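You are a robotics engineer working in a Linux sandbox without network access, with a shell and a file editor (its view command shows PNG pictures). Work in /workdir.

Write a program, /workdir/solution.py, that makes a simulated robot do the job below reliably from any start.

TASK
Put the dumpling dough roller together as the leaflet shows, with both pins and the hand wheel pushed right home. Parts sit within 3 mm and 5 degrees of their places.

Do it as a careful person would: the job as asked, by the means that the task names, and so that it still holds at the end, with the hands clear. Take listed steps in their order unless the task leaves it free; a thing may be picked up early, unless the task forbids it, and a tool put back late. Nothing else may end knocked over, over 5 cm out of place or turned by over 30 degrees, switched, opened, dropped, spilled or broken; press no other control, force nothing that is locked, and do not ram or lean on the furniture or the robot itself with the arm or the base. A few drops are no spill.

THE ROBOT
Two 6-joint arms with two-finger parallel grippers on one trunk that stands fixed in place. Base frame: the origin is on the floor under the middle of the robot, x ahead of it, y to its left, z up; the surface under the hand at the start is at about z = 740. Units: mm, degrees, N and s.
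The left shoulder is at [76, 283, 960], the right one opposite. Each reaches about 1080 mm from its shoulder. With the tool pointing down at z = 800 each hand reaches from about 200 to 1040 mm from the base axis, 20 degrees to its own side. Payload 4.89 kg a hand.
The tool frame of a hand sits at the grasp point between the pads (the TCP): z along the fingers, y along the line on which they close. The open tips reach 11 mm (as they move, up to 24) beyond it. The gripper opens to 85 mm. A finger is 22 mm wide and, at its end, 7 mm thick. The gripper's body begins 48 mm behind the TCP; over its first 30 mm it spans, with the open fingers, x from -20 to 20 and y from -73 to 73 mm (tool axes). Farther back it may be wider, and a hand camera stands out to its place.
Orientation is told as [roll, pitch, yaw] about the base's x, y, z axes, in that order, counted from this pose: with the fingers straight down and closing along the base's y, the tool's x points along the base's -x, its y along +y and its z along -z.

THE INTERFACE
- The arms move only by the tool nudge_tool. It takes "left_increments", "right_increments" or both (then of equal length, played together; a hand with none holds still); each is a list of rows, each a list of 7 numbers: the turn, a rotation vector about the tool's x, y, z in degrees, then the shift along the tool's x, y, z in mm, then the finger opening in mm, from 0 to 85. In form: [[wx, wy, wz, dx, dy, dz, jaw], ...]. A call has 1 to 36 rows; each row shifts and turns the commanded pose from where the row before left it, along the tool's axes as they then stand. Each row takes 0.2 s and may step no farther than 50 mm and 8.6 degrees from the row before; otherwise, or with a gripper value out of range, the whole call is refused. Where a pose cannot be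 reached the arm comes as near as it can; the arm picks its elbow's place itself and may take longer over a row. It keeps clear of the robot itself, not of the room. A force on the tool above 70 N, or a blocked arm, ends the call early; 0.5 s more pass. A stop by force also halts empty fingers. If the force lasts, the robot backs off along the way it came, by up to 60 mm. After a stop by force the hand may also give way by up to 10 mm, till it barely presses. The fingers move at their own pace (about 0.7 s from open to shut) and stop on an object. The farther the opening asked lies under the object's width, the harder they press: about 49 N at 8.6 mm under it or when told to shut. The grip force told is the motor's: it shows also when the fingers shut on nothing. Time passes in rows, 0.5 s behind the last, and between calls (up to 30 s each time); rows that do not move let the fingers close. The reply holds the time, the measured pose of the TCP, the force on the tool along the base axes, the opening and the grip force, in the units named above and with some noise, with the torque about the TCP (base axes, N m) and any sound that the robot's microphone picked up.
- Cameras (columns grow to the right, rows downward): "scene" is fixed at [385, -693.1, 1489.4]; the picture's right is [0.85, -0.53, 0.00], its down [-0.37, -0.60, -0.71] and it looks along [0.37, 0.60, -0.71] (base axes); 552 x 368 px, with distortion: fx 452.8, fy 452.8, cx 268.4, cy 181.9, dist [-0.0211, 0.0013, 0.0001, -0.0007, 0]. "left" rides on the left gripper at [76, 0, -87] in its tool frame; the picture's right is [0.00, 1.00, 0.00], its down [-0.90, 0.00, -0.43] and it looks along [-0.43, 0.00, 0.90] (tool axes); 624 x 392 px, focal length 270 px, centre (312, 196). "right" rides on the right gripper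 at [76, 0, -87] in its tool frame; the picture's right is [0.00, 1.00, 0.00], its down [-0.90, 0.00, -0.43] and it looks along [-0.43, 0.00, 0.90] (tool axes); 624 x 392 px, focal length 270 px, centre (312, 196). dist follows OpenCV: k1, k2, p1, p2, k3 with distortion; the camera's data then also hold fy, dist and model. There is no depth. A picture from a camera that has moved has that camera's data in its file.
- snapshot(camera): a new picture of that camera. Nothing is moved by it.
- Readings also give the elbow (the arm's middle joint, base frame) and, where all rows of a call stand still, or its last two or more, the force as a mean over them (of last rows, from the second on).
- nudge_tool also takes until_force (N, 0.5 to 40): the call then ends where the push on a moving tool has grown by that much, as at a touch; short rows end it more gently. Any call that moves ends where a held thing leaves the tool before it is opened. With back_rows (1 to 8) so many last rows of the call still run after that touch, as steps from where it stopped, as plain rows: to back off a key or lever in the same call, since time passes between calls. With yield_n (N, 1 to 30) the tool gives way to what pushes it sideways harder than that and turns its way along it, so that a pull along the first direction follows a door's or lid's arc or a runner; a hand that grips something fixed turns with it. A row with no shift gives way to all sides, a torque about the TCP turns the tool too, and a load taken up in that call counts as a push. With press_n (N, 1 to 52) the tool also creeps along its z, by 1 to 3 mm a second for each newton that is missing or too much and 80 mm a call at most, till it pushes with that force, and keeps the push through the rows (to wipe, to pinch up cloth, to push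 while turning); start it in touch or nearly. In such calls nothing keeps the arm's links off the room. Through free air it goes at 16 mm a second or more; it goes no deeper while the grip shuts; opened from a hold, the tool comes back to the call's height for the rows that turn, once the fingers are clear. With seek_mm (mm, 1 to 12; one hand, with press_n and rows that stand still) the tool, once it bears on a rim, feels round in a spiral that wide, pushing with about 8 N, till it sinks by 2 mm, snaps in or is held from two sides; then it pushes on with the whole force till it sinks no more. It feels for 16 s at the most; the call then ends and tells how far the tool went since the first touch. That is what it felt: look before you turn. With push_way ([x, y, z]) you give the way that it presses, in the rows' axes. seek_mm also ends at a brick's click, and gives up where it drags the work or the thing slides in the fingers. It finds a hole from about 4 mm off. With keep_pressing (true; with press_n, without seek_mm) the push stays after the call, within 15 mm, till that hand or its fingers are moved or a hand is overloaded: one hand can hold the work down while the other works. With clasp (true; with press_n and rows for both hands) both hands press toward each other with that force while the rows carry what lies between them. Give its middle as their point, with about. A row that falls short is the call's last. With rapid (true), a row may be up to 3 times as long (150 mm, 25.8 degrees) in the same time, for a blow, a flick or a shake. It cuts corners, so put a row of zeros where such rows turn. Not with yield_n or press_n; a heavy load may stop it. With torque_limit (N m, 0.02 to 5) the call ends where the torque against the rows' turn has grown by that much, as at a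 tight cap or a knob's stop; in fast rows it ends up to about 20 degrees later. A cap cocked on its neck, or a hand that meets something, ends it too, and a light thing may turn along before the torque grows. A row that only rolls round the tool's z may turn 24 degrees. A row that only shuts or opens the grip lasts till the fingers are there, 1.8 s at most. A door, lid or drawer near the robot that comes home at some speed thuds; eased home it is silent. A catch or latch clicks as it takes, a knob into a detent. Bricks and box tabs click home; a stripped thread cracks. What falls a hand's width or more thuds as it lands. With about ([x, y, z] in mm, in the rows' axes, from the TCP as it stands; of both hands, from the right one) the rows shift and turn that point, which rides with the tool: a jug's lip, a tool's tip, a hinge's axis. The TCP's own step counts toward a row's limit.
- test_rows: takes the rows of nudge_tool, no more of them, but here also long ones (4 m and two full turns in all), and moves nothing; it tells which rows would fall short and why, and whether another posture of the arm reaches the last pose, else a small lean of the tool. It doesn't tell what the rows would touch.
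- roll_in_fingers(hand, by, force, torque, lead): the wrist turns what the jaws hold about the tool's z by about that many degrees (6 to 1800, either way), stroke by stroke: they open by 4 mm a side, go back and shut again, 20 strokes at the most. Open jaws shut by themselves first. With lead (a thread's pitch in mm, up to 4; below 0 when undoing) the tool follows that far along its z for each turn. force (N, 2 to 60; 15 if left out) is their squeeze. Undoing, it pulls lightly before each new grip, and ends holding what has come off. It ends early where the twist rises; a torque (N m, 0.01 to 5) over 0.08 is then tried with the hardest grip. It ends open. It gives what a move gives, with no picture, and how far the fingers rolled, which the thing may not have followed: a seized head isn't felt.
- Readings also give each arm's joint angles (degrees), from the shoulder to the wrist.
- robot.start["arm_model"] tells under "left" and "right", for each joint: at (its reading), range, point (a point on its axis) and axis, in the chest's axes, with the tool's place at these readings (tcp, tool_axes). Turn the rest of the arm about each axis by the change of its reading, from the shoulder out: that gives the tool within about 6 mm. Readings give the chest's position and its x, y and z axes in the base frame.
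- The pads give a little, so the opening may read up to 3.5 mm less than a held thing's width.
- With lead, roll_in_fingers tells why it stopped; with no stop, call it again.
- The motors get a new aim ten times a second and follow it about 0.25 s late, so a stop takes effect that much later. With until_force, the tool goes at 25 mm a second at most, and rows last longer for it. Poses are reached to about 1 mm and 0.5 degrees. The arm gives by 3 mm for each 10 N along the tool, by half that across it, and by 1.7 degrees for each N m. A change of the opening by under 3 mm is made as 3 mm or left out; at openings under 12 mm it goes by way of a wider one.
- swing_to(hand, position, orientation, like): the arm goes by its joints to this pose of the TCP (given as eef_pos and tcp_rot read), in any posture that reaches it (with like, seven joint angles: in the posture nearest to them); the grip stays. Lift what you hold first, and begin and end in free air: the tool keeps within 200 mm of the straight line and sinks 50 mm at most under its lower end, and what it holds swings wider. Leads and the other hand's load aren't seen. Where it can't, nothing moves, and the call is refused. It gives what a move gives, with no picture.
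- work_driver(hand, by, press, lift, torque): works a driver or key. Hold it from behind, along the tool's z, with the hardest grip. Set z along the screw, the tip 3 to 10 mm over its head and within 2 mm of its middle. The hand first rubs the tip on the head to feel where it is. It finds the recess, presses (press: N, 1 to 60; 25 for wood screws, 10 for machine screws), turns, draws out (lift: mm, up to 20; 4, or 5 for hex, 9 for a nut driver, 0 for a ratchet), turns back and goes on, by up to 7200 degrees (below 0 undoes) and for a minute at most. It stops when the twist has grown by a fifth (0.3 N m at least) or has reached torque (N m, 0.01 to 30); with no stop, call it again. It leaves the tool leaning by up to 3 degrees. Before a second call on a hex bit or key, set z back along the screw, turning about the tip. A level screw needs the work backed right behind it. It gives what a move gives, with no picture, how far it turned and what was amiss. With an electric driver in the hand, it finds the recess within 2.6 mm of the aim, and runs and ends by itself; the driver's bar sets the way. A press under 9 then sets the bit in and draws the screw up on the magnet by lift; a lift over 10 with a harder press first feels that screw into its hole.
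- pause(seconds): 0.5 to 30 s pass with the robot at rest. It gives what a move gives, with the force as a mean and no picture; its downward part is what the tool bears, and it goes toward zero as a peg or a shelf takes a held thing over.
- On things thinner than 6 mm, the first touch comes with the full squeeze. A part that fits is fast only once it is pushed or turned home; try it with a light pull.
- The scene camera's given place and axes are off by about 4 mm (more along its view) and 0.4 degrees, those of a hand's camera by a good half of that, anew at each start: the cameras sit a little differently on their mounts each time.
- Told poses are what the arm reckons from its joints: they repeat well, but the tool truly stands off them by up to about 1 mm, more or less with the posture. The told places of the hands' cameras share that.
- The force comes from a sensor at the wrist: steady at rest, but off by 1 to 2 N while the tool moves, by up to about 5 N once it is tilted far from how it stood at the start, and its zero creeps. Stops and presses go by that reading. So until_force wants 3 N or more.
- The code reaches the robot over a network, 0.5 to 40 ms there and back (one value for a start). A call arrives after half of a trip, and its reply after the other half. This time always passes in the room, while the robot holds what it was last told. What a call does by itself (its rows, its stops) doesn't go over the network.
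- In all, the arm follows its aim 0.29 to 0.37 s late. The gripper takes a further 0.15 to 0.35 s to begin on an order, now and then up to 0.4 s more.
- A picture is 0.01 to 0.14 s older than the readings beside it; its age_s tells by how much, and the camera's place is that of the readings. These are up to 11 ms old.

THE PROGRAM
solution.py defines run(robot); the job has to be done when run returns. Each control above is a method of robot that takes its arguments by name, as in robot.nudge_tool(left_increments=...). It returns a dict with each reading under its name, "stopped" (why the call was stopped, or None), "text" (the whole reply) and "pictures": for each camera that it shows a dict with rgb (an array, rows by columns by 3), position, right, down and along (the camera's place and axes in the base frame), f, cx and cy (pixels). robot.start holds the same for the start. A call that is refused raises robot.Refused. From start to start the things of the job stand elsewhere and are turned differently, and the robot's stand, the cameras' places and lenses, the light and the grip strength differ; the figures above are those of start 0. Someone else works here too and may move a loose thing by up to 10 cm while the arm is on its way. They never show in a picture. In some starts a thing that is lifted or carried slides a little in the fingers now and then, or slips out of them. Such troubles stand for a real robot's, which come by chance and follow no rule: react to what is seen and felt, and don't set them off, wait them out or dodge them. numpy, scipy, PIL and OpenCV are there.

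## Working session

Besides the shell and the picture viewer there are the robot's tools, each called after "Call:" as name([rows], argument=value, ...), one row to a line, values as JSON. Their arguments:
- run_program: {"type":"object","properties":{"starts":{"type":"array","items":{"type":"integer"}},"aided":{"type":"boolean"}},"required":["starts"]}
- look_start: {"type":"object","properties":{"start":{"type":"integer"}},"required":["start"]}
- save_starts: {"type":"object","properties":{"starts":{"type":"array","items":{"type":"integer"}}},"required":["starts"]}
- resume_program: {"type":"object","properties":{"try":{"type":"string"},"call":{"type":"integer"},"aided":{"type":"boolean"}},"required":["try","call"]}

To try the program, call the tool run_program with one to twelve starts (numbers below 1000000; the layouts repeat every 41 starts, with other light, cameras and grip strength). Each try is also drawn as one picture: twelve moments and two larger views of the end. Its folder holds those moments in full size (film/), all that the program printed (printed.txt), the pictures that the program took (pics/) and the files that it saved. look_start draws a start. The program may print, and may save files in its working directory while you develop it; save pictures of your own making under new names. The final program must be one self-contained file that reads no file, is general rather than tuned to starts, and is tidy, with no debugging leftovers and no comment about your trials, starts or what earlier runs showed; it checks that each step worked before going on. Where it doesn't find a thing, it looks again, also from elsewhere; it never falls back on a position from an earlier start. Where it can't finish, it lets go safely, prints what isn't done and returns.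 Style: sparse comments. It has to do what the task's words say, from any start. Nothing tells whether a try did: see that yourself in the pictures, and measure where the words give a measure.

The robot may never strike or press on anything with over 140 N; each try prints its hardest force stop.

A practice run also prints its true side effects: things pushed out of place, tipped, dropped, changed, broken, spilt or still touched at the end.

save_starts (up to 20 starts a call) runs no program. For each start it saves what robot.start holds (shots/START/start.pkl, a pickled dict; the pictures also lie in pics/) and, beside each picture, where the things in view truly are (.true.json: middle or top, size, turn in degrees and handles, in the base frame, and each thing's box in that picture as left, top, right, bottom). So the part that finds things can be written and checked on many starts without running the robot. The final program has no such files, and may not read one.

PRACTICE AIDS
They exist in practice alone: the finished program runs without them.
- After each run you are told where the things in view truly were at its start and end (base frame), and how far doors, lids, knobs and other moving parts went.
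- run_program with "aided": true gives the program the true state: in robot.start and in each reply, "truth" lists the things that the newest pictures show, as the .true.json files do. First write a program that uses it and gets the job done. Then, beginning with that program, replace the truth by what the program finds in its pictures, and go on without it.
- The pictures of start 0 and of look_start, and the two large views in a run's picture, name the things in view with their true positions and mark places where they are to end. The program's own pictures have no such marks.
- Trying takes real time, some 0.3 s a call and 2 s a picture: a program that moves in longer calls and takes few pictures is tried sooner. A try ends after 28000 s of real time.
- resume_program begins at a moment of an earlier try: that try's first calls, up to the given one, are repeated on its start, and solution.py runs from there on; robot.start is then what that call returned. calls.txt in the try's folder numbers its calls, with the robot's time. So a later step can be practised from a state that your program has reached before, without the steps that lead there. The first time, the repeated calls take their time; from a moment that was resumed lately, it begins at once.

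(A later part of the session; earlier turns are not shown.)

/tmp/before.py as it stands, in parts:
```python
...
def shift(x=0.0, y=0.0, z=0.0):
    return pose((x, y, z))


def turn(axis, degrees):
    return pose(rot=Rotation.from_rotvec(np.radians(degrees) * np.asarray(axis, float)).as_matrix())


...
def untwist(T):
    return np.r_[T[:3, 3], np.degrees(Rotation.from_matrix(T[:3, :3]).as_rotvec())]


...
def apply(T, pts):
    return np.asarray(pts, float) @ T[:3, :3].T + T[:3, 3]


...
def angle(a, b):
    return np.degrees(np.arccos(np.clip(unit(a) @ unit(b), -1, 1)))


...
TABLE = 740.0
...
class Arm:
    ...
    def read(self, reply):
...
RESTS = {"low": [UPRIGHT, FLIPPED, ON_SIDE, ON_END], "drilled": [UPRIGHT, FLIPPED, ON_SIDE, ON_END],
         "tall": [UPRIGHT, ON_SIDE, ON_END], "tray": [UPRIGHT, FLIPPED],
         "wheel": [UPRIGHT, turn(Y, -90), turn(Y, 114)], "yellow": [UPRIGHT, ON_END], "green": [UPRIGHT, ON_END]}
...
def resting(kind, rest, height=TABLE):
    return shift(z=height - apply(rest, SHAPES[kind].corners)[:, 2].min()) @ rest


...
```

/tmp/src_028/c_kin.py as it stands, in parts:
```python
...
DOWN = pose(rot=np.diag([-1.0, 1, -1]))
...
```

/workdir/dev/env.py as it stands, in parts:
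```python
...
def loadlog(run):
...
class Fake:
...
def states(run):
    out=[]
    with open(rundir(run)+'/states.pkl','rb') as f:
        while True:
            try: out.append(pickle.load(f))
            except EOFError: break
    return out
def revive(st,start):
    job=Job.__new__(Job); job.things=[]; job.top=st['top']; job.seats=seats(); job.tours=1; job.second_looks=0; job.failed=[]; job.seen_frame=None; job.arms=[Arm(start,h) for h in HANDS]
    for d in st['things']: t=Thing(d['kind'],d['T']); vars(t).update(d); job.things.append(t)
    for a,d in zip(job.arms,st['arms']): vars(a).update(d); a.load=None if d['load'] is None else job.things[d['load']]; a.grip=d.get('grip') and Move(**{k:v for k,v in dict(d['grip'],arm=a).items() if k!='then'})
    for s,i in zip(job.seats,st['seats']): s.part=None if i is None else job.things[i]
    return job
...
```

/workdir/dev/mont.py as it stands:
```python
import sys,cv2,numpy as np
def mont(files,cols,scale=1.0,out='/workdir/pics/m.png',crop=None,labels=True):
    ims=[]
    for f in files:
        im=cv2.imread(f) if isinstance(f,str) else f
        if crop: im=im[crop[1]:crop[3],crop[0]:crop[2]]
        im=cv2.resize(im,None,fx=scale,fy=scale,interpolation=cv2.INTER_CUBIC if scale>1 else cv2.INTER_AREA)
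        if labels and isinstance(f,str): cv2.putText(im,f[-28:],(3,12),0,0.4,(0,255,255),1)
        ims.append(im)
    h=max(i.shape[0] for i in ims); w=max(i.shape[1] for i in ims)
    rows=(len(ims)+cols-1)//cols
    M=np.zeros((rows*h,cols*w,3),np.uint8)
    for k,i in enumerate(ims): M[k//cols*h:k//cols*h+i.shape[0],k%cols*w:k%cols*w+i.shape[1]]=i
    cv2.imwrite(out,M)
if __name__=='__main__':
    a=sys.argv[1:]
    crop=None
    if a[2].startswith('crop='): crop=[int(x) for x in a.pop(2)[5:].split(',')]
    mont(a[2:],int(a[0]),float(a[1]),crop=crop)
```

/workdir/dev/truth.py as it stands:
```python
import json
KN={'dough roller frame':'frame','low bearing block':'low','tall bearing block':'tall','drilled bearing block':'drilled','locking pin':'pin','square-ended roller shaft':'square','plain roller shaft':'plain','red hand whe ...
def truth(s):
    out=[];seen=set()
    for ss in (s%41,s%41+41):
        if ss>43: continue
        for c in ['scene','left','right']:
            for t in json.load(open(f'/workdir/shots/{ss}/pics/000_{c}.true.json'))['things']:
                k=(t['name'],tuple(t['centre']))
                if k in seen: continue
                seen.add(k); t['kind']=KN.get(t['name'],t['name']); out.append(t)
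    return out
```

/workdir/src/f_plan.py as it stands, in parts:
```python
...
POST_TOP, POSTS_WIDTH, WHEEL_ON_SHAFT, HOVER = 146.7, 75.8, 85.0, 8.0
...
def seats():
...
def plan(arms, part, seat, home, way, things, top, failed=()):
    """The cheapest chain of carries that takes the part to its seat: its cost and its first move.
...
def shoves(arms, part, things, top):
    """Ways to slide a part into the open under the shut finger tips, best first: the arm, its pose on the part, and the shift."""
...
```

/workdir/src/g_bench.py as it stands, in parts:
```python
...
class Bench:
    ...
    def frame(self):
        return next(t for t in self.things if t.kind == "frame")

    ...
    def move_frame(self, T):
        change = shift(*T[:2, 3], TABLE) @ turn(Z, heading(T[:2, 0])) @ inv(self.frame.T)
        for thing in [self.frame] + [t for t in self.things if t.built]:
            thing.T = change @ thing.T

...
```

```bash
cd /workdir/runs/034_start62/pics; python3 /workdir/dev/mont.py 4 0.72 055_left.png 066_left.png 744_left.png 754_right.png 801_right.png 809_right.png 831_left.png 865_left.png 911_right.png 913_right.png 929_right.png 982_right.png; ls ../film; awk '$2>1440 && $2<1800' ../calls.txt | awk '{printf "%s%s ", int($2), substr($4,1,1)}'; sed -n 150,170p /workdir/runs/036_start103/notes.txt | cut -c1-150
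```

```text
00_0s.png
01_44s.png
02_133s.png
03_202s.png
04_308s.png
05_487s.png
06_689s.png
07_1058s.png
08_1243s.png
09_1451s.png
10_1793s.png
11_2034s.png
1440t 1446n 1446t 1451n 1452n 1452s 1454n 1456n 1458n 1459n 1461n 1461t 1466n 1466t 1468n 1468s 1472n 1472s 1476n 1476s 1480n 1480s 1483n 1483s 1487n 1487s 1491n 1491s 1495n 1495s 1495t 1499n 1499t 1502n 1502s 1506n 1506s 1510n 1510s 1513n 1513s 1516n 1516s 1520n 1520s 1524n 1524s 1528n 1528s 1536t 1543n 1543s 1544t 1548n 1548s 1550t 1558n 1560n 1562n 1562s 1563n 1566n 1567n 1569n 1571t 1574n 1574s 1574t 1579n 1579s 1579t 1583n 1583s 1584t 1588n 1588s 1588t 1592n 1592s 1592t 1597n 1597s 1597t 1601n 1601s 1602t 1607n 1607s 1608t 1615n 1615s 1617t 1624n 1626n 1626s 1628t 1634n 1636t 1639n 1639s 1639t 1644n 1644s 1644t 1648n 1648s 1649t 1653n 1653s 1653t 1657n 1657s 1657t 1662n 1662s 1662t 1666n 1666s 1667t 1672n 1672s 1673t 1680n 1681n 1681s 1683t 1691n 1692n 1692s 1694t 1700n 1700t 1702n 1704n 1704t 1708n 1708t 1711n 1711s 1715n 1715s 1719n 1719s 1723n 1723s 1726n 1726s 1730n 1730s 1733n 1733s 1738n 1738s 1738t 1742n 1742t 1744n 1744s 1748n 1748s 1752n 1752s 1756n 1756s 1759n 1759s 1763n 1763s 1767n 1767s 1771n 1771s 1778t 1784n 1784s 1786t 1789n 1789s 1793n 1793t c382 p86 t795 hand wheel 2.91 r39 r41 right short 4 at [930.3 -373.0 800.3] G [1.5 42.9 51.2 104.1 104.1 -37.9]
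c387 p87 t808   pick 0.89 0.93 [-0.0 -0.4 -0.4 1.4 -1.2 0.3]
c391 p87 t815   lifted 0.00 [0.7 1.6 -2.5]
c391 p87 t815  hand wheel 1.35 r38 r41 right short 4
c391 p87 t815 TROUBLE no free way for the arm
c415 p95 t852 survey leaflet 0.86 frame 0.77 wheel 0.93 yellow 0.89 green 0.85 drilled 0.88 drilled 0.80 low 0.77 low 0.61 tall 0.64 tall 0.64 square 
c417 p95 t860   posted [90.9 157.5 105.0] [0.7 0.7 -0.0]
c420 p96 t864   posted [47.6 47.6 251.1] [0.0 0.0 1.0]
c421 p97 t864   shaft [0.2 0.0 71.2 -0.9 0.0 0.0] 0.65@-2 0.65@1 0.66@3 0.57@26 0.54@34 0.53@42 0.51@54 0.60@76 0.65@86 0.65@87
c421 p97 t864  hand wheel 7.04 r38 r41 right short 4
c423 p97 t872 TROUBLE no free way for the arm
c447 p105 t909 survey leaflet 0.86 frame 0.77 wheel 0.93 yellow 0.89 green 0.85 drilled 0.88 drilled 0.80 low 0.77 low 0.61 tall 0.64 tall 0.64 square
c449 p105 t918   posted [90.9 157.5 105.0] [0.7 0.7 -0.0]
c452 p106 t922   posted [47.6 47.6 251.1] [0.0 0.0 1.0]
c453 p107 t922   shaft [0.2 0.0 71.2 -1.9 0.0 0.0] 0.63@-1 0.62@1 0.62@3 0.55@19 0.52@35 0.51@42 0.48@53 0.62@78 0.62@86 0.62@87
c453 p107 t922  hand wheel 7.46 r38 r41 l11 l2 right short None
c459 p108 t942   in hand 0.84 [-2.8 0.0 0.0 2.0] 0.81 [-2.6 -0.4 0.1 2.0] 0.77 [-0.9 -0.8 0.0 0.8]
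c461 p108 t945   laid [0.0 -1.0 1.2 -0.6 0.2 -0.1] [1.8 1.8 -1.8]
c464 p109 t949   lies [1.6 -4.0 0.7 0.6 -0.2 0.8]
c464 p109 t949 hand wheel 1.36 l11 l2 left short 8 at [449.0 51.7 800.1] G [1.5 0.0 59.8 127.3 127.3 0.0]
c470 p110 t962   pick 0.97 0.93 [-0.3 0.1 -0.0 -0.6 -0.0 0.1]
```

View /workdir/pics/m.png

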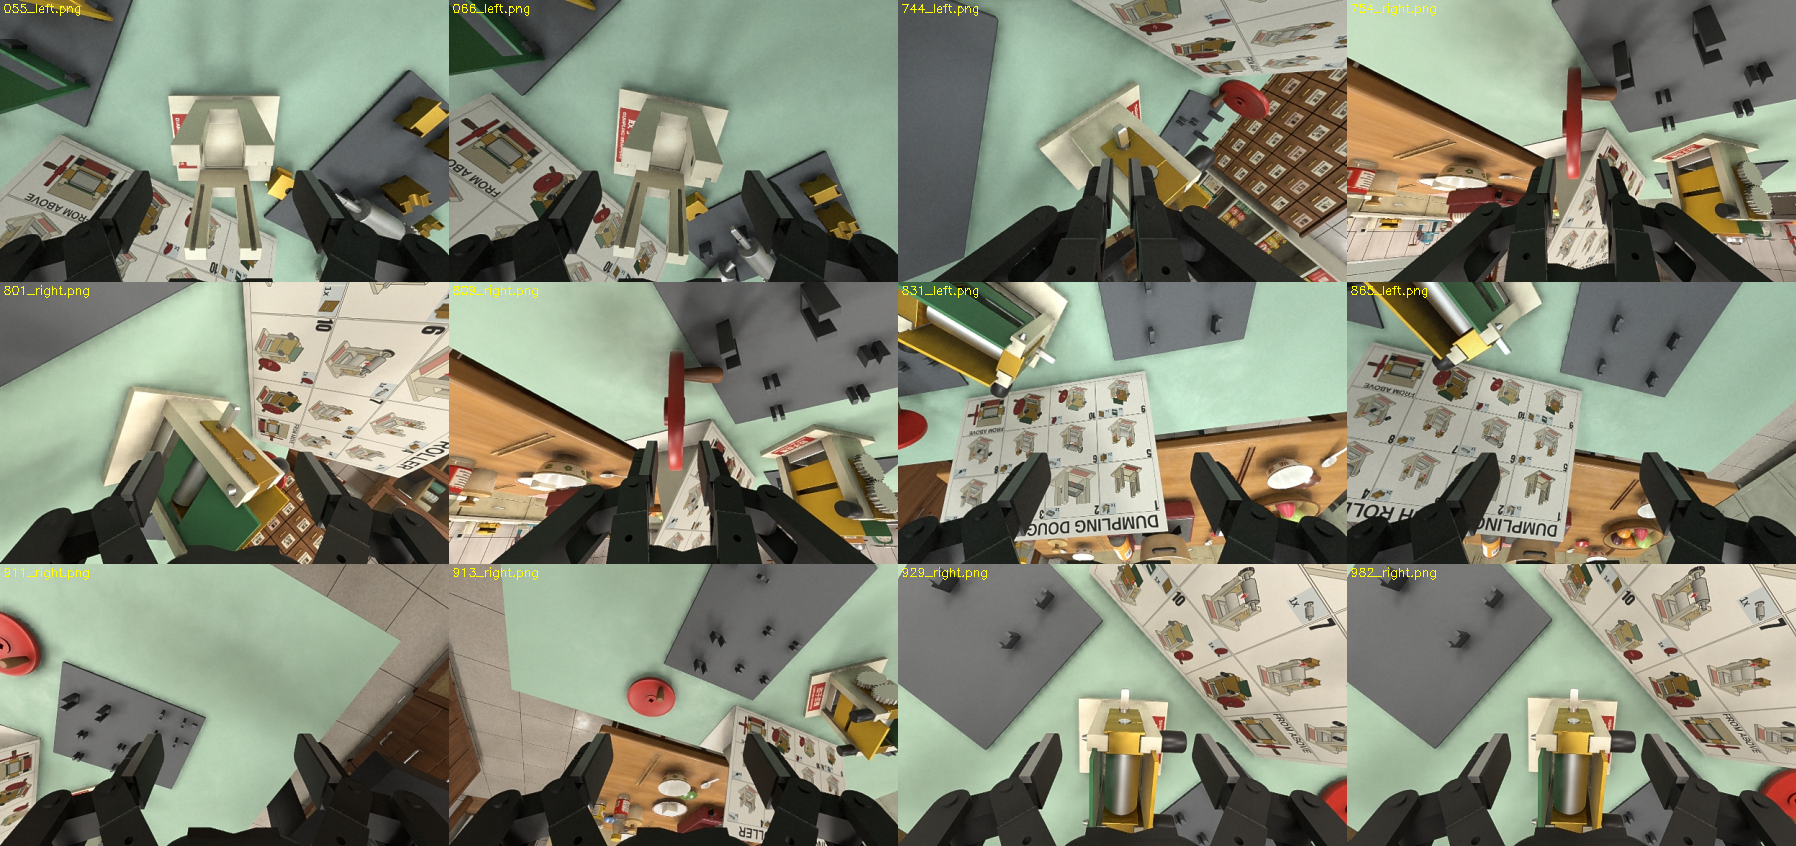

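```bash
cd /workdir; cat > /tmp/t62.py <<'E'
exec(open('/workdir/dev/env.py').read())
L=loadlog('036_start103'); S=states('036_start103'); st=[s for s in S if s['name'].startswith('hand')][0]
job=revive(st,Fake(L[0][2])); job.move_frame(shift(783,-42,TABLE)@turn(Z,43)); seat=job.seats[-1]; seat.T=shift(WHEEL_ON_SHAFT,0,71.2)
w=[t for t in job.things if t.kind=='wheel'][0]
for a in job.arms: a.aim=a.pose=shift(450,520*a.side,1060)@DOWN
print(RESTS['wheel'][0][:3,:3],[ (t.kind,untwist(t.T)[[0,1,5]]) for t in job.things if t.shape.radius>110],job.top)
k=int(sys.argv[1])
for (x,y) in ((995,-371),(1030,-440),(965,-400))[:]:
  for yaw in (0,90,180,270)[k::2]:
    w.T=shift(x,y)@turn(Z,yaw)@resting('wheel',turn(Y,-90)); t=time.time()
    c,m=plan(job.arms,w,seat,job.frame.T@seat.T,job.frame.T[:3,:3]@seat.way,job.things,job.top)
    print(x,y,'handle at',apply(w.T,np.array([40,0,-43.])).round(),round(c,1),m and plan.chain,round(time.time()-t),'s',flush=True)
    if not m:
        for arm,T,by in itertools.islice(shoves(job.arms,w,job.things,job.top),2): print('    shove',arm.hand,T[:3,3],angle(T[:3,2],-Z),by)
E
(timeout 500 python3 /tmp/t62.py 0 > /tmp/a.txt & timeout 500 python3 /tmp/t62.py 1 > /tmp/b.txt; wait); cat /tmp/a.txt; grep -v "^ *\[" /tmp/b.txt; sed -n 53,73p src/f_plan.py; sed -n 45,96p src/c_kin.py
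```

```text
[[1. 0. 0.]
 [0. 1. 0.]
 [0. 0. 1.]] [('leaflet', array([1031.56,  -34.42,  -90.1 ])), ('frame', array([783., -42.,  43.])), ('left board', array([745.09, 240.27, -89.71])), ('right board', array([ 745.47, -341.26,  -90.  ]))] [[1124. -764.]
 [1124.  664.]
 [1116.  672.]
 [ 328.  672.]
 [ 320.  664.]
 [ 316.  400.]
 [ 316.  -28.]
 [ 320. -676.]
 [ 404. -764.]
 [ 412. -772.]
 [1116. -772.]]
995 -371 handle at [1038. -371.  790.] inf None 0 s
    shove right [ 988.38 -364.38  787.21] 19.999999999999993 [ 0. 30.  0.]
    shove right [ 988.38 -364.38  787.21] 19.999999999999993 [ -0. -30.   0.]
995 -371 handle at [ 952. -371.  790.] inf None 0 s
    shove right [ 988.38 -364.38  787.21] 19.999999999999993 [ 0. 30.  0.]
    shove right [ 988.38 -364.38  787.21] 19.999999999999993 [ -0. -30.   0.]
1030 -440 handle at [1073. -440.  790.] inf None 0 s
    shove right [1020.64 -440.    787.21] 19.999999999999993 [-34.64  20.     0.  ]
    shove right [1020.64 -440.    787.21] 19.999999999999993 [-35.36  35.36   0.  ]
1030 -440 handle at [ 987. -440.  790.] inf None 0 s
    shove right [1020.64 -440.    787.21] 19.999999999999993 [-34.64  20.     0.  ]
    shove right [1020.64 -440.    787.21] 19.999999999999993 [-35.36  35.36   0.  ]
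965 -400 handle at [1008. -400.  790.] inf None 0 s
    shove right [ 958.38 -393.38  787.21] 19.999999999999993 [30.  0.  0.]
    shove right [ 958.38 -393.38  787.21] 19.999999999999993 [28.98  7.76  0.  ]
965 -400 handle at [ 922. -400.  790.] inf None 0 s
    shove right [ 958.38 -393.38  787.21] 19.999999999999993 [30.  0.  0.]
    shove right [ 958.38 -393.38  787.21] 19.999999999999993 [28.98  7.76  0.  ]
995 -371 handle at [ 995. -328.  790.] inf None 0 s
    shove right [ 988.38 -364.38  787.21] 19.999999999999993 [ 0. 30.  0.]
    shove right [ 988.38 -364.38  787.21] 19.999999999999993 [ -0. -30.   0.]
995 -371 handle at [ 995. -414.  790.] inf None 0 s
    shove right [ 988.38 -364.38  787.21] 19.999999999999993 [ 0. 30.  0.]
    shove right [ 988.38 -364.38  787.21] 19.999999999999993 [ -0. -30.   0.]
1030 -440 handle at [1030. -397.  790.] inf None 0 s
    shove right [1020.64 -440.    787.21] 19.999999999999993 [-34.64  20.     0.  ]
    shove right [1020.64 -440.    787.21] 19.999999999999993 [-35.36  35.36   0.  ]
1030 -440 handle at [1030. -483.  790.] inf None 0 s
    shove right [1020.64 -440.    787.21] 19.999999999999993 [-34.64  20.     0.  ]
    shove right [1020.64 -440.    787.21] 19.999999999999993 [-35.36  35.36   0.  ]
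965 -400 handle at [ 965. -357.  790.] inf None 0 s
    shove right [ 958.38 -393.38  787.21] 19.999999999999993 [30.  0.  0.]
    shove right [ 958.38 -393.38  787.21] 19.999999999999993 [28.98  7.76  0.  ]
965 -400 handle at [ 965. -443.  790.] inf None 0 s
    shove right [ 958.38 -393.38  787.21] 19.999999999999993 [30.  0.  0.]
    shove right [ 958.38 -393.38  787.21] 19.999999999999993 [28.98  7.76  0.  ]


def pulls(part):
    """Small turns, in its own axes, that the closing fingers can give a part: a leaning wheel is raised on its rim."""
    up = part.T[2, :3]
    slope = np.degrees(np.arcsin(min(1, abs(up[0]))))
    if part.kind != "wheel" or not 5 < slope < 80:
        return [np.eye(4)]
    foot = (7.4 if up[0] < 0 else -4.5) * X - 59.5 * unit(up * (0, 1, 1))
    hinge = unit(np.cross(X, up)) * np.sign(-up[0])
    return [pose(foot) @ turn(hinge, a) @ pose(-foot) for a in (0, 8, 12, 17) if a < slope + 2]


def deeper(width, opening):
    """The shift that keeps the finger tips in place when they open from a width."""
    return shift(z=tip_reach(width) - tip_reach(min(85, opening)))


def lean(axis, degrees, v):
    return turn(axis, degrees)[:3, :3] @ v

        c = b - self.side * WRIST_SIDE * across
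        z = np.sin(swivel) * np.cross(across, step) - self.side * np.cos(swivel) * across
        x = -np.cos(roll) * step + self.side * np.sin(roll) * np.cross(z, step)
        return a, b, c, pose(c + WRIST_STEP * step + WRIST_TO_TCP * z, np.c_[x, np.cross(z, x), z])

    def tool(self, q):
        return self.links(q)[3]

    def balls(self, q):
        """Centres and radii of balls that cover the forearm and the wrist."""
        a, b, c, T = self.links(q)
        wrist = apply(T, (0, 0, -WRIST_TO_TCP))
        centres = np.vstack([np.linspace(a, b, 8), np.linspace(b + 0.25 * (b - c), c, 4),
                             np.linspace(c + 0.3 * (c - wrist), wrist, 4), apply(T, [(0, 0, -200), (0, 0, -270)])])
        return centres, np.r_[np.full(8, 55.0), np.full(10, 50.0)]

    def upper_arm(self, q):
        """Points along the upper arm, which the robot keeps well clear of the other arm."""
        a, b, c, _ = self.links(q)
        return np.linspace(self.base, a, 8) + SHOULDER_SIDE * unit(c - b)

    def strain(self, T):
        """A cost that grows toward the ends of the joint ranges and is infinite beyond them."""
        q = self.joints(T)
        slack = np.nan_to_num(np.minimum(q - JOINT_LOW, JOINT_HIGH - q), nan=-1.0)
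        cost = (np.clip(1 - slack / [10, 10, 25, 15, 20, 12], 0, 1) ** 2).sum(-1) * 2
        return np.where((slack > 0).all(-1), cost, np.inf)


def tip_reach(opening):
    """How far the finger tips stand beyond the TCP."""
    return np.sqrt(56.0 ** 2 - (opening / 2 - 7) ** 2) - 32.2


def hand_shape(opening, built={}):
    opening = int(round(np.clip(opening, 0, 85)))
    if opening not in built:
        y, tip = opening / 2, tip_reach(opening)
        corner = np.interp(opening, (0, 25, 58, 85), (61, 66, 69, 71)), np.interp(opening, (0, 25, 85), (-60, -66, -86))
        solids = [prism(0, (-16, 16), [(s * a, b) for s in (-1, 1) for a, b in ((19, -48), (43, -78), (38, -100))]),
                  lathe(2, [(-99, 38), (-200, 38)], sides=12), box((-55, -29), (-16, 16), (-121, -84)),
                  apply(CAMERA, box((-13, 13), (-14, 14), (-26, -1))),
                  prism(1, (-5, 5), [(36, -116), (36, -127), (72, -111), (68, -102)])]
        for s in (-1, 1):
            solids.append(box((-11, 11), (s * y, s * (y + 7.3)), (tip - 37.5, tip)))
            solids.append(box((-8, 8), (s * (y + 7.3), s * (y + 14)), (tip - 42, tip - 6.5)))
            joints = [(y + 5.7, tip - 46), (13.2, -78)]
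            solids.append(np.vstack([ring(0, x, 6.2, (s * a, b), 8) for x in (-19.5, 19.5) for a, b in joints]))
            outer = [(y + 6, tip - 41), (y + 30, tip - 43), (y + 33, tip - 50), corner, (corner[0] - 3, corner[1] - 9), (38, -90)]
            solids.append(prism(0, (-14, 14), [(s * a, b) for a, b in outer]))
        built[opening] = Shape(solids, spacing=6.0)
    return built[opening]
```

```bash
cd /workdir; wc -l src/*; cat src/h_job.py
```

```text
   189 src/a_geom.py
   119 src/b_models.py
    96 src/c_kin.py
    92 src/d_arm.py
   501 src/e_see.py
   478 src/f_plan.py
   240 src/g_bench.py
   421 src/h_job.py
  2136 total


# ---------------------------------------------------------------- the job

EDGE_ON = ("green", "yellow", "wheel")
PECKS = [(0, 0), (0, 0)] + [(r * np.cos(a), r * np.sin(a)) for r, n in ((0.8, 6), (1.4, 8), (2.0, 8)) for a in np.arange(n) * 3.77]


class Job(Bench):
    def pick(self, move, part):
        """Takes the part from where it lies, or from the other hand."""
        arm, before, giver = move.arm, part.T, self.other(move.arm)
        self.travel(arm, part.T @ move.pull @ move.G @ shift(z=-BACK_OFF))
        self.failed.append((arm, arm.aim))
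        arm.go(jaw=move.opening)
        picture, others = self.look(arm), self.besides(part)
        score = self.sight(part, [picture], (2,) * 6) if giver.load else self.sight_loose(part, picture)
        note("  pick", score, part.score, inv(before) @ part.T)  #DEV
        if score < (0.35 if giver.load else 0.62 * part.score):
            part.T = before
            raise Trouble(f"the {part.kind} part is not where it was")
        overturned = Thing(part.kind, part.T @ FLIPPED)
        if part.kind in ("low", "drilled", "tray") and evidence(overturned, picture, others) > evidence(part, picture, others) + 15:
            part.T = overturned.T
            note("  OVERTURNED")  #DEV
        if not giver.load and np.any(np.divide(apart(before, part.T), (4, 6)) > 1 + self.second_looks / 2):
            self.failed.pop()
            self.second_looks += 1
            return
        self.second_looks = 0
        grip = part.T @ move.pull @ move.G
        above = grip @ shift(z=8 - BACK_OFF)
        stages = np.arange(move.opening, move.width + 20, -12) if apart(move.pull, np.eye(4))[1] > 1 else [move.width]
        entry = grip @ deeper(move.width, max(stages, default=move.width))
        arm.go(above)
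        if not arm.go(entry, until_force=7) and apart(arm.pose, entry)[0] > 2.5:
            note("  pick stopped", inv(grip) @ arm.pose, arm.force)  #DEV
            arm.go(above)
            raise Trouble("the fingers met something")
        for jaw in stages[1:]:
            arm.go(grip @ deeper(move.width, jaw), jaw=jaw, free=False)
        arm.go(jaw=move.width - 12, rest=2, free=False)
        arm.grip = move
        if not self.holds(arm):
            note("  closed", arm.width, move.width, inv(grip) @ arm.pose, arm.force)  #DEV
            arm.go(jaw=move.opening, rest=2)
            arm.go(above)
            raise Trouble("the grip missed")
        self.failed.pop()
        arm.load, arm.hold, arm.rest = part, inv(move.G), grip if giver.load else moved(grip, 30 * Z)
        if giver.load:
            self.let_go(giver, giver.grip.opening - giver.grip.width, shift(z=-2 * BACK_OFF))
        elif not arm.go(moved(arm.aim, 30 * Z), step=8):
            raise Trouble("the part could not be lifted")
        note("  lifted", arm.width - move.width, arm.force)  #DEV

    def holds(self, arm):
        return max(arm.grip.width - 4.5, 1.5) < arm.width < arm.grip.width + 2.5

    def in_hand(self, arm, pictures, match, knocked=False):
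        """Fits the held part as the pads allow it to sit. One view must show clearly that it has slid before that is believed."""
        part, slid, fits = arm.load, untwist(arm.hold @ arm.grip.G), []

        def suppose(T, spread, doubt, rounds=1):
            part.T = T
            scores = [match(part, pictures, spread, arm.pose) for _ in range(rounds)]
            fits.append((scores[-1] - doubt, self.seen_frame, part.T))

        if part.kind == "tray" or part.kind in EDGE_ON and (arm.grip.width > 13 or np.abs(slid[3::2]).max() > 1.5):
            start, loose = arm.hold, np.array((2, 0.4, 3, 1.5, 3, 1.5))
        else:
            start, loose = twist(slid * (1, 0, 1, 0, 1, 0)) @ inv(arm.grip.G), np.array((2, 0.1, 3, 0.12, 4, 0.15))
        for firmness, doubt in (((1, 1, 0.05, 1, 0.04, 1), 0), ((1, 1, 1, 1, 0.04, 1), 0.025), (1, 0.06))[2 * (len(pictures) > 1):]:
            suppose(arm.pose @ start, loose * firmness, doubt * (len(pictures) == 1))
        if knocked or max(f[0] for f in fits) < min(0.62, 0.75 * part.score):
            widest = 18 if part.kind in EDGE_ON else 42
            slips = itertools.product(range(-12, 13, 4), [0], range(10, 31, 4), [0], range(-widest, widest + 1, 6), [0])
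            tries = [Thing(part.kind, arm.pose @ twist(slip) @ shift(z=-14) @ start) for slip in slips]
            for slipped in sorted(tries, key=lambda t: -judge(t, pictures, self.besides(part)))[:3]:
                suppose(slipped.T, np.maximum(loose, np.array((3, 0.4, 3, 2.5, 4, 2)) * (part.kind in EDGE_ON)), 0.1, 2)
        note("  in hand", *[x for s, _, T in fits for x in (s, untwist(inv(arm.pose) @ T @ inv(start))[[0, 2, 3, 4]])])  #DEV
        _, self.seen_frame, part.T = max(fits, key=lambda option: option[0])
        arm.hold = inv(arm.pose) @ part.T

    def let_go(self, arm, spare, back):
        arm.load.T, arm.load = arm.pose @ arm.hold, None
        arm.go(jaw=arm.grip.width + spare, rest=3, free=False)
        arm.go(arm.aim @ back, step=12)

    def pass_on(self, move):
        """Sets the held part down to grip it anew, or gives it to the other hand."""
        arm, part = move.arm, move.arm.load
        self.travel(arm, moved(move.target, 30 * Z * (not move.then)) @ inv(arm.hold))
        self.in_hand(arm, [self.look(arm)], self.sight)
        if move.then:
            return self.pick(move.then, part)
        down = move.target @ inv(arm.hold)
        arm.go(moved(down, 20 * Z))
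        arm.go(moved(down, -8 * Z), until_force=4, step=5, free=False)
        note("  laid", inv(move.target) @ arm.pose @ arm.hold, arm.force)  #DEV
        if (arm.pose - down)[2, 3] > 6:
            arm.go(moved(down, 30 * Z))
            raise Trouble("something lies where the part was to be set down")
        self.let_go(arm, 10, shift(z=-BACK_OFF))
        self.sight(part, [self.look(arm)], (3, 3, 1, 3, 3, 4))
        note("  lies", inv(move.target) @ part.T)  #DEV

    def follow_shaft(self, seat):
        """Looks closely at the square end of the roller, and turns and shifts the wheel's seat with it."""
        roller, pictures, fits = next(t for t in self.things if t.kind == "square"), [], []
        axis = self.frame.T @ shift(z=seat.T[2, 3])
        for side in (axis[:3, 0], Z):
            arm = self.watch(roller, apply(axis, SHAPES["shaft"].marks), side, (140, 170, 210, 260), [p.T[:3, 2] for p in pictures])
            pictures.append(self.look(arm))
        end = Thing("shaft", axis)
        roller.shape, roller.T = SHAPES["plain"], axis @ shift(-3)
        for roll in range(0, 90, 9):
            end.T = axis @ turn(X, roll)
            score = self.measure(end, pictures, (1.5, 0.4, 0.4, 3, 0.1, 0.1), axis)
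            fits.append((score, inv(self.seen_frame) @ end.T))
        weights = np.exp([score / 0.03 for score, _ in fits])
        roll = np.angle(weights @ [complex(*T[1:3, 1]) ** 4 for _, T in fits], deg=True) / 4
        place = shift(np.average([T[0, 3] for _, T in fits], weights=weights), 0, seat.T[2, 3]) @ turn(X, roll)
        roller.shape, roller.T, seat.T = SHAPES["square"], self.frame.T @ place, place @ shift(WHEEL_ON_SHAFT)
        note("  shaft", place, *[f"{s:.2f}@{heading(T[1:3, 1]):.0f}" for s, T in fits])  #DEV

    def insert(self, move, seat):
        arm, eye, part = move.arm, self.other(move.arm), move.arm.load
        inside, planned, watchers = inv(self.frame.T) @ move.target, inv(move.G), [arm]
        across, goal = np.eye(3)[seat.way == 0], move.short or (-1.2 if seat.kind == "wheel" else -6)
        self.seen_frame = self.frame.T

        def way():
            return self.seen_frame[:3, :3] @ seat.way

        def tool(short, aside=(0, 0)):
            return self.seen_frame @ moved(inside, np.dot(aside, across) - short * seat.way) @ inv(arm.hold)

        def left():
            return (tool(0) @ arm.hold - arm.pose @ arm.hold)[:3, 3] @ way()

        def slide(short, **options):
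            arm.go(moved(arm.aim, (left() - short) * way()), free=False, **options)

        def peck(start, aside, **options):
            arm.go(tool(start, aside), rest=2, until_force=8)
            arm.aim = arm.pose
            arm.go(tool(goal, aside), free=False, **options)
            note("  in", left(), move.short, self.seen_frame[:3, :3].T @ arm.force, inv(self.seen_frame @ inside) @ arm.pose @ arm.hold)  #DEV

        self.travel(arm, tool(seat.travel))
        eye_due = int(seat.kind not in EDGE_ON and self.sees_frame(arm))
        for attempt, aside in enumerate(PECKS[:7] if seat.kind == "wheel" else PECKS):
            if attempt == eye_due:
                marks = apply(move.target, part.shape.marks)
                marks = np.vstack([marks[marks @ way() >= np.median(marks @ way())] - seat.travel * way(), marks[::4]])
                watchers += [eye] * self.post(eye, part, marks, arm.pose[:3, 1], [tool(move.short), tool(move.short) @ move.back])
            for _ in range(3):
                self.in_hand(arm, [self.look(a) for a in watchers], self.measure, attempt > 0 and seat.kind not in WINDOWS)
                if np.any(np.greater(apart(arm.hold, planned), (5, 7))):
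                    note("  SLID", arm.hold @ inv(planned))  #DEV
                    return
                if seat.kind == "tray":
                    # the hand has little room between the posts, so it keeps its planned lean
                    arm.hold = pose(arm.hold[:3, 3], planned[:3, :3])
                if np.all(np.less(apart(arm.pose, tool(seat.travel)), (4, 2))):
                    break
                arm.go(tool(seat.travel), rest=2)
            if seat.kind == "tray":
                arm.go(tool(seat.travel - 4), rest=2)
                arm.go(tool(14), until_force=5, step=10, free=False)
                for near in PECKS[1:16] if left() < 16 else ():
                    peck(7, near, until_force=3.5, step=1)
                    if not 1.3 < left() < 5:
                        break
            else:
                peck(min(left(), seat.travel) - 4, aside, until_force=5, step=10)
            if move.short + 2 < left() and seat.kind not in EDGE_ON and attempt % 2 == 0 and self.holds(arm):
                arm.feel(way(), 2.5)
                note("  felt", left(), self.seen_frame[:3, :3].T @ arm.force, inv(self.seen_frame @ inside) @ arm.pose @ arm.hold)  #DEV
            if move.short + 2 < left() < seat.depth - (6 if seat.kind == "wheel" else 2) and seat.kind != "tray":
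                slide(goal, until_force=12, yield_n=3, step=5)
                note("  on", left(), self.seen_frame[:3, :3].T @ arm.force, inv(self.seen_frame @ inside) @ arm.pose @ arm.hold)  #DEV
            if not self.holds(arm):
                raise Trouble("the part left the fingers")
            if left() < move.short + 2:
                break
            slide(seat.travel, step=10)
        else:
            self.failed.append((arm, arm.aim))
            raise Trouble(f"the {seat.name} does not go in")
        if left() < move.short - 1.5 and move.short:
            slide(move.short, step=5)
        if seat.kind == "pin" and not move.short:
            slide(-10, until_force=15, step=2)
        self.let_go(arm, 5, move.back)
        seat.entered = part
        self.make_fast(seat, watchers)

    def inspect(self, seat, watchers):
        """How far the part that has entered the seat is short of its place, and how well the pictures bear that out."""
        part, fits, tried = seat.entered, [], []
        inside = seat.fitting(inv(self.frame.T) @ part.T)
        marks, shown = apply(self.frame.T @ inside, part.shape.marks), (inside - inv(self.frame.T) @ part.T)[:3, 3] @ seat.way
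        spread = np.r_[0.5 + 3 * np.abs(seat.way), 10 if seat.kind == "wheel" else 1, 1, 1]
        for _ in range(2):
            if tried or not any(self.sees_frame(a) and unseen(marks, apply(a.pose, CAMERA[:3, 3]), self.besides(part)) < 0.8
                                for a in watchers):
                watchers = [self.watch(part, marks, self.frame.T[:3, int(seat.way[0] != 0)], avoid=tried)]
            pictures = [self.look(a) for a in watchers]
            tried = [p.T[:3, 2] for p in pictures]
            for short in np.linspace(0, shown, int(max(shown, 0) / 7) + 1 + int(shown > 3)):
                part.T = self.frame.T @ moved(inside, -short * seat.way)
                score = self.measure(part, pictures, spread, pose(part.T[:3, 3], self.frame.T[:3, :3]))
                fits.append((score, self.seen_frame, inv(self.seen_frame) @ part.T))
            part.score, self.seen_frame, seen = max(fits, key=lambda found: found[0])
            part.T = self.frame.T @ seen
            note("  seated", [round(f[0], 2) for f in fits], np.r_[(seen - inside)[:3, 3], untwist(seen @ inv(inside))[3:]])  #DEV
            if part.score > 0.38:
                break
        return (inside - seen)[:3, 3] @ seat.way

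    def make_fast(self, seat, watchers=()):
        """Checks a part that has been let go in its seat, and pushes it home where it is short."""
        part = seat.entered
        for force in (10, 18, 26, None):
            short = self.inspect(seat, watchers)
            if part.score < 0.3:
                self.things.remove(part)
                raise Trouble(f"the {seat.name} is not to be seen in its place")
            if short < {"wheel": 0.5 if force == 10 else 1.2, "pin": 1.2}.get(seat.kind, 2.4):
                part.built, seat.part = True, part
                return
            if not force or seat.kind == "tray":
                break
            watchers = self.push(seat, short, force)
        if seat.way[2]:
            seat.entered = None
        raise Trouble(f"the {seat.name} stays short of its place")

    def push(self, seat, short, force):
        part, way = seat.entered, self.seen_frame[:3, :3] @ seat.way
        home = self.seen_frame @ seat.fitting(inv(self.frame.T) @ part.T)
        for arm, opening, T in itertools.islice(pushes(self.arms, part, home, way, short, self.things), 5):
            start, eye = moved(T, -(short + 7) * way), self.other(arm)
            note("  push", arm.hand, inv(home) @ T, force)  #DEV
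            self.park(eye)
            if not self.reach(arm, start @ shift(z=-BACK_OFF)):
                continue
            arm.go(jaw=opening)
            arm.go(start, until_force=6)
            # the wheel takes its roller along, so it is pushed hardly farther than its place
            arm.go(moved(T, (force / 8 + 4 * (seat.kind != "wheel")) * way), until_force=force, step=2, rest=2, free=False)
            note("  pushed", (arm.pose - T)[:3, 3] @ way, bool(arm.stopped), self.seen_frame[:3, :3].T @ arm.force)  #DEV
            part.T = moved(part.T, (short + min((arm.pose - T)[:3, 3] @ way, 0)) * way)
            arm.go(start, start @ shift(z=-BACK_OFF), step=10)
            marks, side = apply(part.T, part.shape.marks), np.cross(way, Z if abs(way[2]) < 0.7 else self.frame.T[:3, 1])
            return [eye] * self.post(eye, part, marks, side) + [arm]
        if seat.way[2]:
            seat.entered = None
        raise Trouble(f"the {seat.name} cannot be pushed home")

    def shove(self, part):
        for arm, T, by in itertools.islice(shoves(self.arms, part, self.things, self.top), 4):
            note("  shove", arm.hand, T, by)  #DEV
            self.park(self.other(arm))
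            arm.go(jaw=0)
            if self.reach(arm, T @ shift(z=-BACK_OFF)):
                arm.go(T @ shift(z=8), until_force=4, free=False)
                arm.go(moved(arm.aim, by), step=8, free=False, press_n=7, push_way=(-arm.aim[2, :3]).tolist())
                note("  shoved", (arm.pose - T)[:3, 3], arm.force, arm.stopped)  #DEV
                arm.aim = arm.pose
                arm.go(moved(arm.aim, 40 * Z), step=10)
                return self.things.remove(part)

    def advance(self, seat):
        """Takes the next step toward filling the seat: a pick, a change of grip, or the putting in."""
        keep(self, seat.name)  #DEV
        if seat.entered in self.things:
            return self.make_fast(seat)
        held, options = [arm.load for arm in self.arms if arm.load], []
        for part in held or [t for t in self.things if t.kind == seat.kind and not t.built]:
            if not held:
                upright(part)
            options.append((*plan(self.arms, part, seat, self.frame.T @ seat.T, self.frame.T[:3, :3] @ seat.way,
                                  self.things, self.top, self.failed), part))
        _, move, part = min(options, key=lambda option: option[0], default=(0, None, None))
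        if not move:
            if held:
                self.set_aside(next(arm for arm in self.arms if arm.load))
            elif part:
                self.shove(part)
            raise Trouble(f"no grip serves for the {seat.name}" if part else f"the {seat.name} is not to be seen")
        note(" " * bool(held) + seat.name, _, plan.chain, move.arm.hand, "short", move.short, *[] if held else ["at", part.T[:3, 3], "G", move.G])  #DEV
        self.park(self.other(move.arm))
        if not held:
            self.pick(move, part)
        elif move.short is None:
            self.pass_on(move)
        else:
            self.insert(move, seat)

    def recover(self):
        for arm in self.arms:
            if arm.load and not self.holds(arm):
                self.things.remove(arm.load)
                arm.load = None
                arm.go(jaw=arm.grip.width + 8, rest=2)
        for arm in sorted(self.arms, key=lambda arm: arm.load is not None):
            self.park(arm)
        self.survey()

    def fill(self, seat, fetch_only=False):
        self.failed, troubles, handled = [], 0, 0
        for step in range(40):
            try:
                if handled < troubles or step == 0:
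                    if handled < troubles:
                        self.recover()
                    if seat.kind == "wheel" and seat.entered not in self.things:
                        self.follow_shaft(seat)
                    handled = troubles
                self.advance(seat)
            except Trouble as trouble:
                note("TROUBLE", trouble)  #DEV
                troubles += 1
                if troubles > 6:
                    raise
            if seat.part or fetch_only and any(arm.load for arm in self.arms):
                return
        raise Trouble(f"the {seat.name} does not stay in its place")

    def drag_frame(self, arm, tools):
        """Takes the frame by two posts, raises that side a little and draws it along like a barrow, in short legs."""
        G, (mm, degrees) = inv(self.frame.T) @ tools[0], apart(tools[0], tools[-1])
        self.park(self.other(arm))
        self.travel(arm, tools[0] @ shift(z=-BACK_OFF))
        arm.go(jaw=85)
        for leg in np.array_split(tools[1:], int(max(mm / 80, degrees / 35)) + 1):
            score = self.sight(self.frame, [self.look(arm)], (6, 6, 1, 0.15, 0.15, 3))
            self.move_frame(self.frame.T)
            note("  frame", score, inv(arm.pose @ shift(z=BACK_OFF)) @ self.frame.T @ G)  #DEV
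            if score < 0.5:
                break
            arm.go(self.frame.T @ G @ shift(z=-BACK_OFF))
            if arm.go(self.frame.T @ G, until_force=7):
                arm.go(jaw=POSTS_WIDTH - 15, rest=3, free=False)
                if abs(arm.width - POSTS_WIDTH) < 3:
                    arm.go(moved(arm.aim, 9 * Z), step=3, rest=2, free=False)
                    arm.go(*[moved(T, 9 * Z) for T in leg], step=8, rest=2, free=False)
                    note("  dragged", inv(leg[-1]) @ arm.pose, arm.force, arm.stopped)  #DEV
                    arm.aim = arm.pose
                    arm.go(moved(arm.aim, (tools[0] - arm.aim)[2, 3] * Z), step=2, rest=2, yield_n=5, free=False)
                    self.move_frame(arm.pose @ inv(G))
                arm.go(jaw=85, rest=3, free=False)
            arm.go(arm.aim @ shift(z=-BACK_OFF), step=10)
        self.park(arm)
        self.survey()

    def make_room(self):
        """Moves the frame where it stands too far off, or too close to the leaflet, to be built up."""
        for _ in range(3):
            now = awkwardness(self.arms, self.frame.T, self.things, self.top)
            note("awkward", now)  #DEV
            if now.max(initial=0) < 7:
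                return
            options = [(awkwardness(self.arms, goal, self.things, self.top).sum() + k, goal, arm, tools)
                       for k, (goal, arm, tools) in enumerate(itertools.islice(drags(self.arms, self.frame, self.things), 4))]
            note("  options", *[x for o in options for x in (o[0], untwist(o[1])[[0, 1, 5]])])  #DEV
            cost, _, arm, tools = min(options, key=lambda option: option[0], default=(np.inf,) * 4)
            if cost > now.sum() - 5:
                return
            self.drag_frame(arm, tools)

    def secure_rollers(self):
        """Lays a roller that teeters on a board's edge on the open table until its turn comes."""
        boards = [t for t in self.things if "board" in t.kind]
        for seat in (seat for seat in self.seats if seat.kind in ("square", "plain")):
            if any(teeters(t, board) for t in self.things if t.kind == seat.kind for board in boards):
                with contextlib.suppress(Trouble):
                    self.fill(seat, fetch_only=True)
                    self.set_aside(next(arm for arm in self.arms if arm.load))

    def assemble(self):
        self.survey()
        self.make_room()
        self.secure_rollers()
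        for seat in self.seats:
            if not seat.part:
                self.fill(seat)

    def finish(self):
        """Sets down whatever is held and takes both hands away."""
        for arm in sorted(self.arms, key=lambda arm: arm.load is not None):
            if arm.load:
                self.set_aside(arm)
            with contextlib.suppress(Trouble):
                self.park(arm)

    def set_aside(self, arm):
        part = arm.load
        level = pose(rot=(arm.pose @ arm.hold)[:3, :3])
        for place in spare_places(part.kind, self.besides(part), self.top)[::12]:
            if self.reach(arm, shift(*place[:2, 3], 40) @ resting(part.kind, level) @ inv(arm.hold)):
                break
        arm.go(moved(arm.aim, (TABLE - 5 - apply(arm.pose @ arm.hold, part.shape.corners)[:, 2].min()) * Z),
               until_force=4, step=10, free=False)
        self.let_go(arm, 10, shift(z=-BACK_OFF))


def run(robot):
    job = Job(robot)
    for steps in (job.assemble, job.finish):
        try:
            steps()
        except (Trouble, robot.Refused) as trouble:
            note("GAVE UP", trouble)  #DEV
            print(f"Stopped: {trouble}.")
    undone = [seat.name for seat in job.seats if not seat.part]
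    print(f"Not in place: {', '.join(undone)}." if undone else "The dough roller is assembled.")
    keep(job, "end")  #DEV
```

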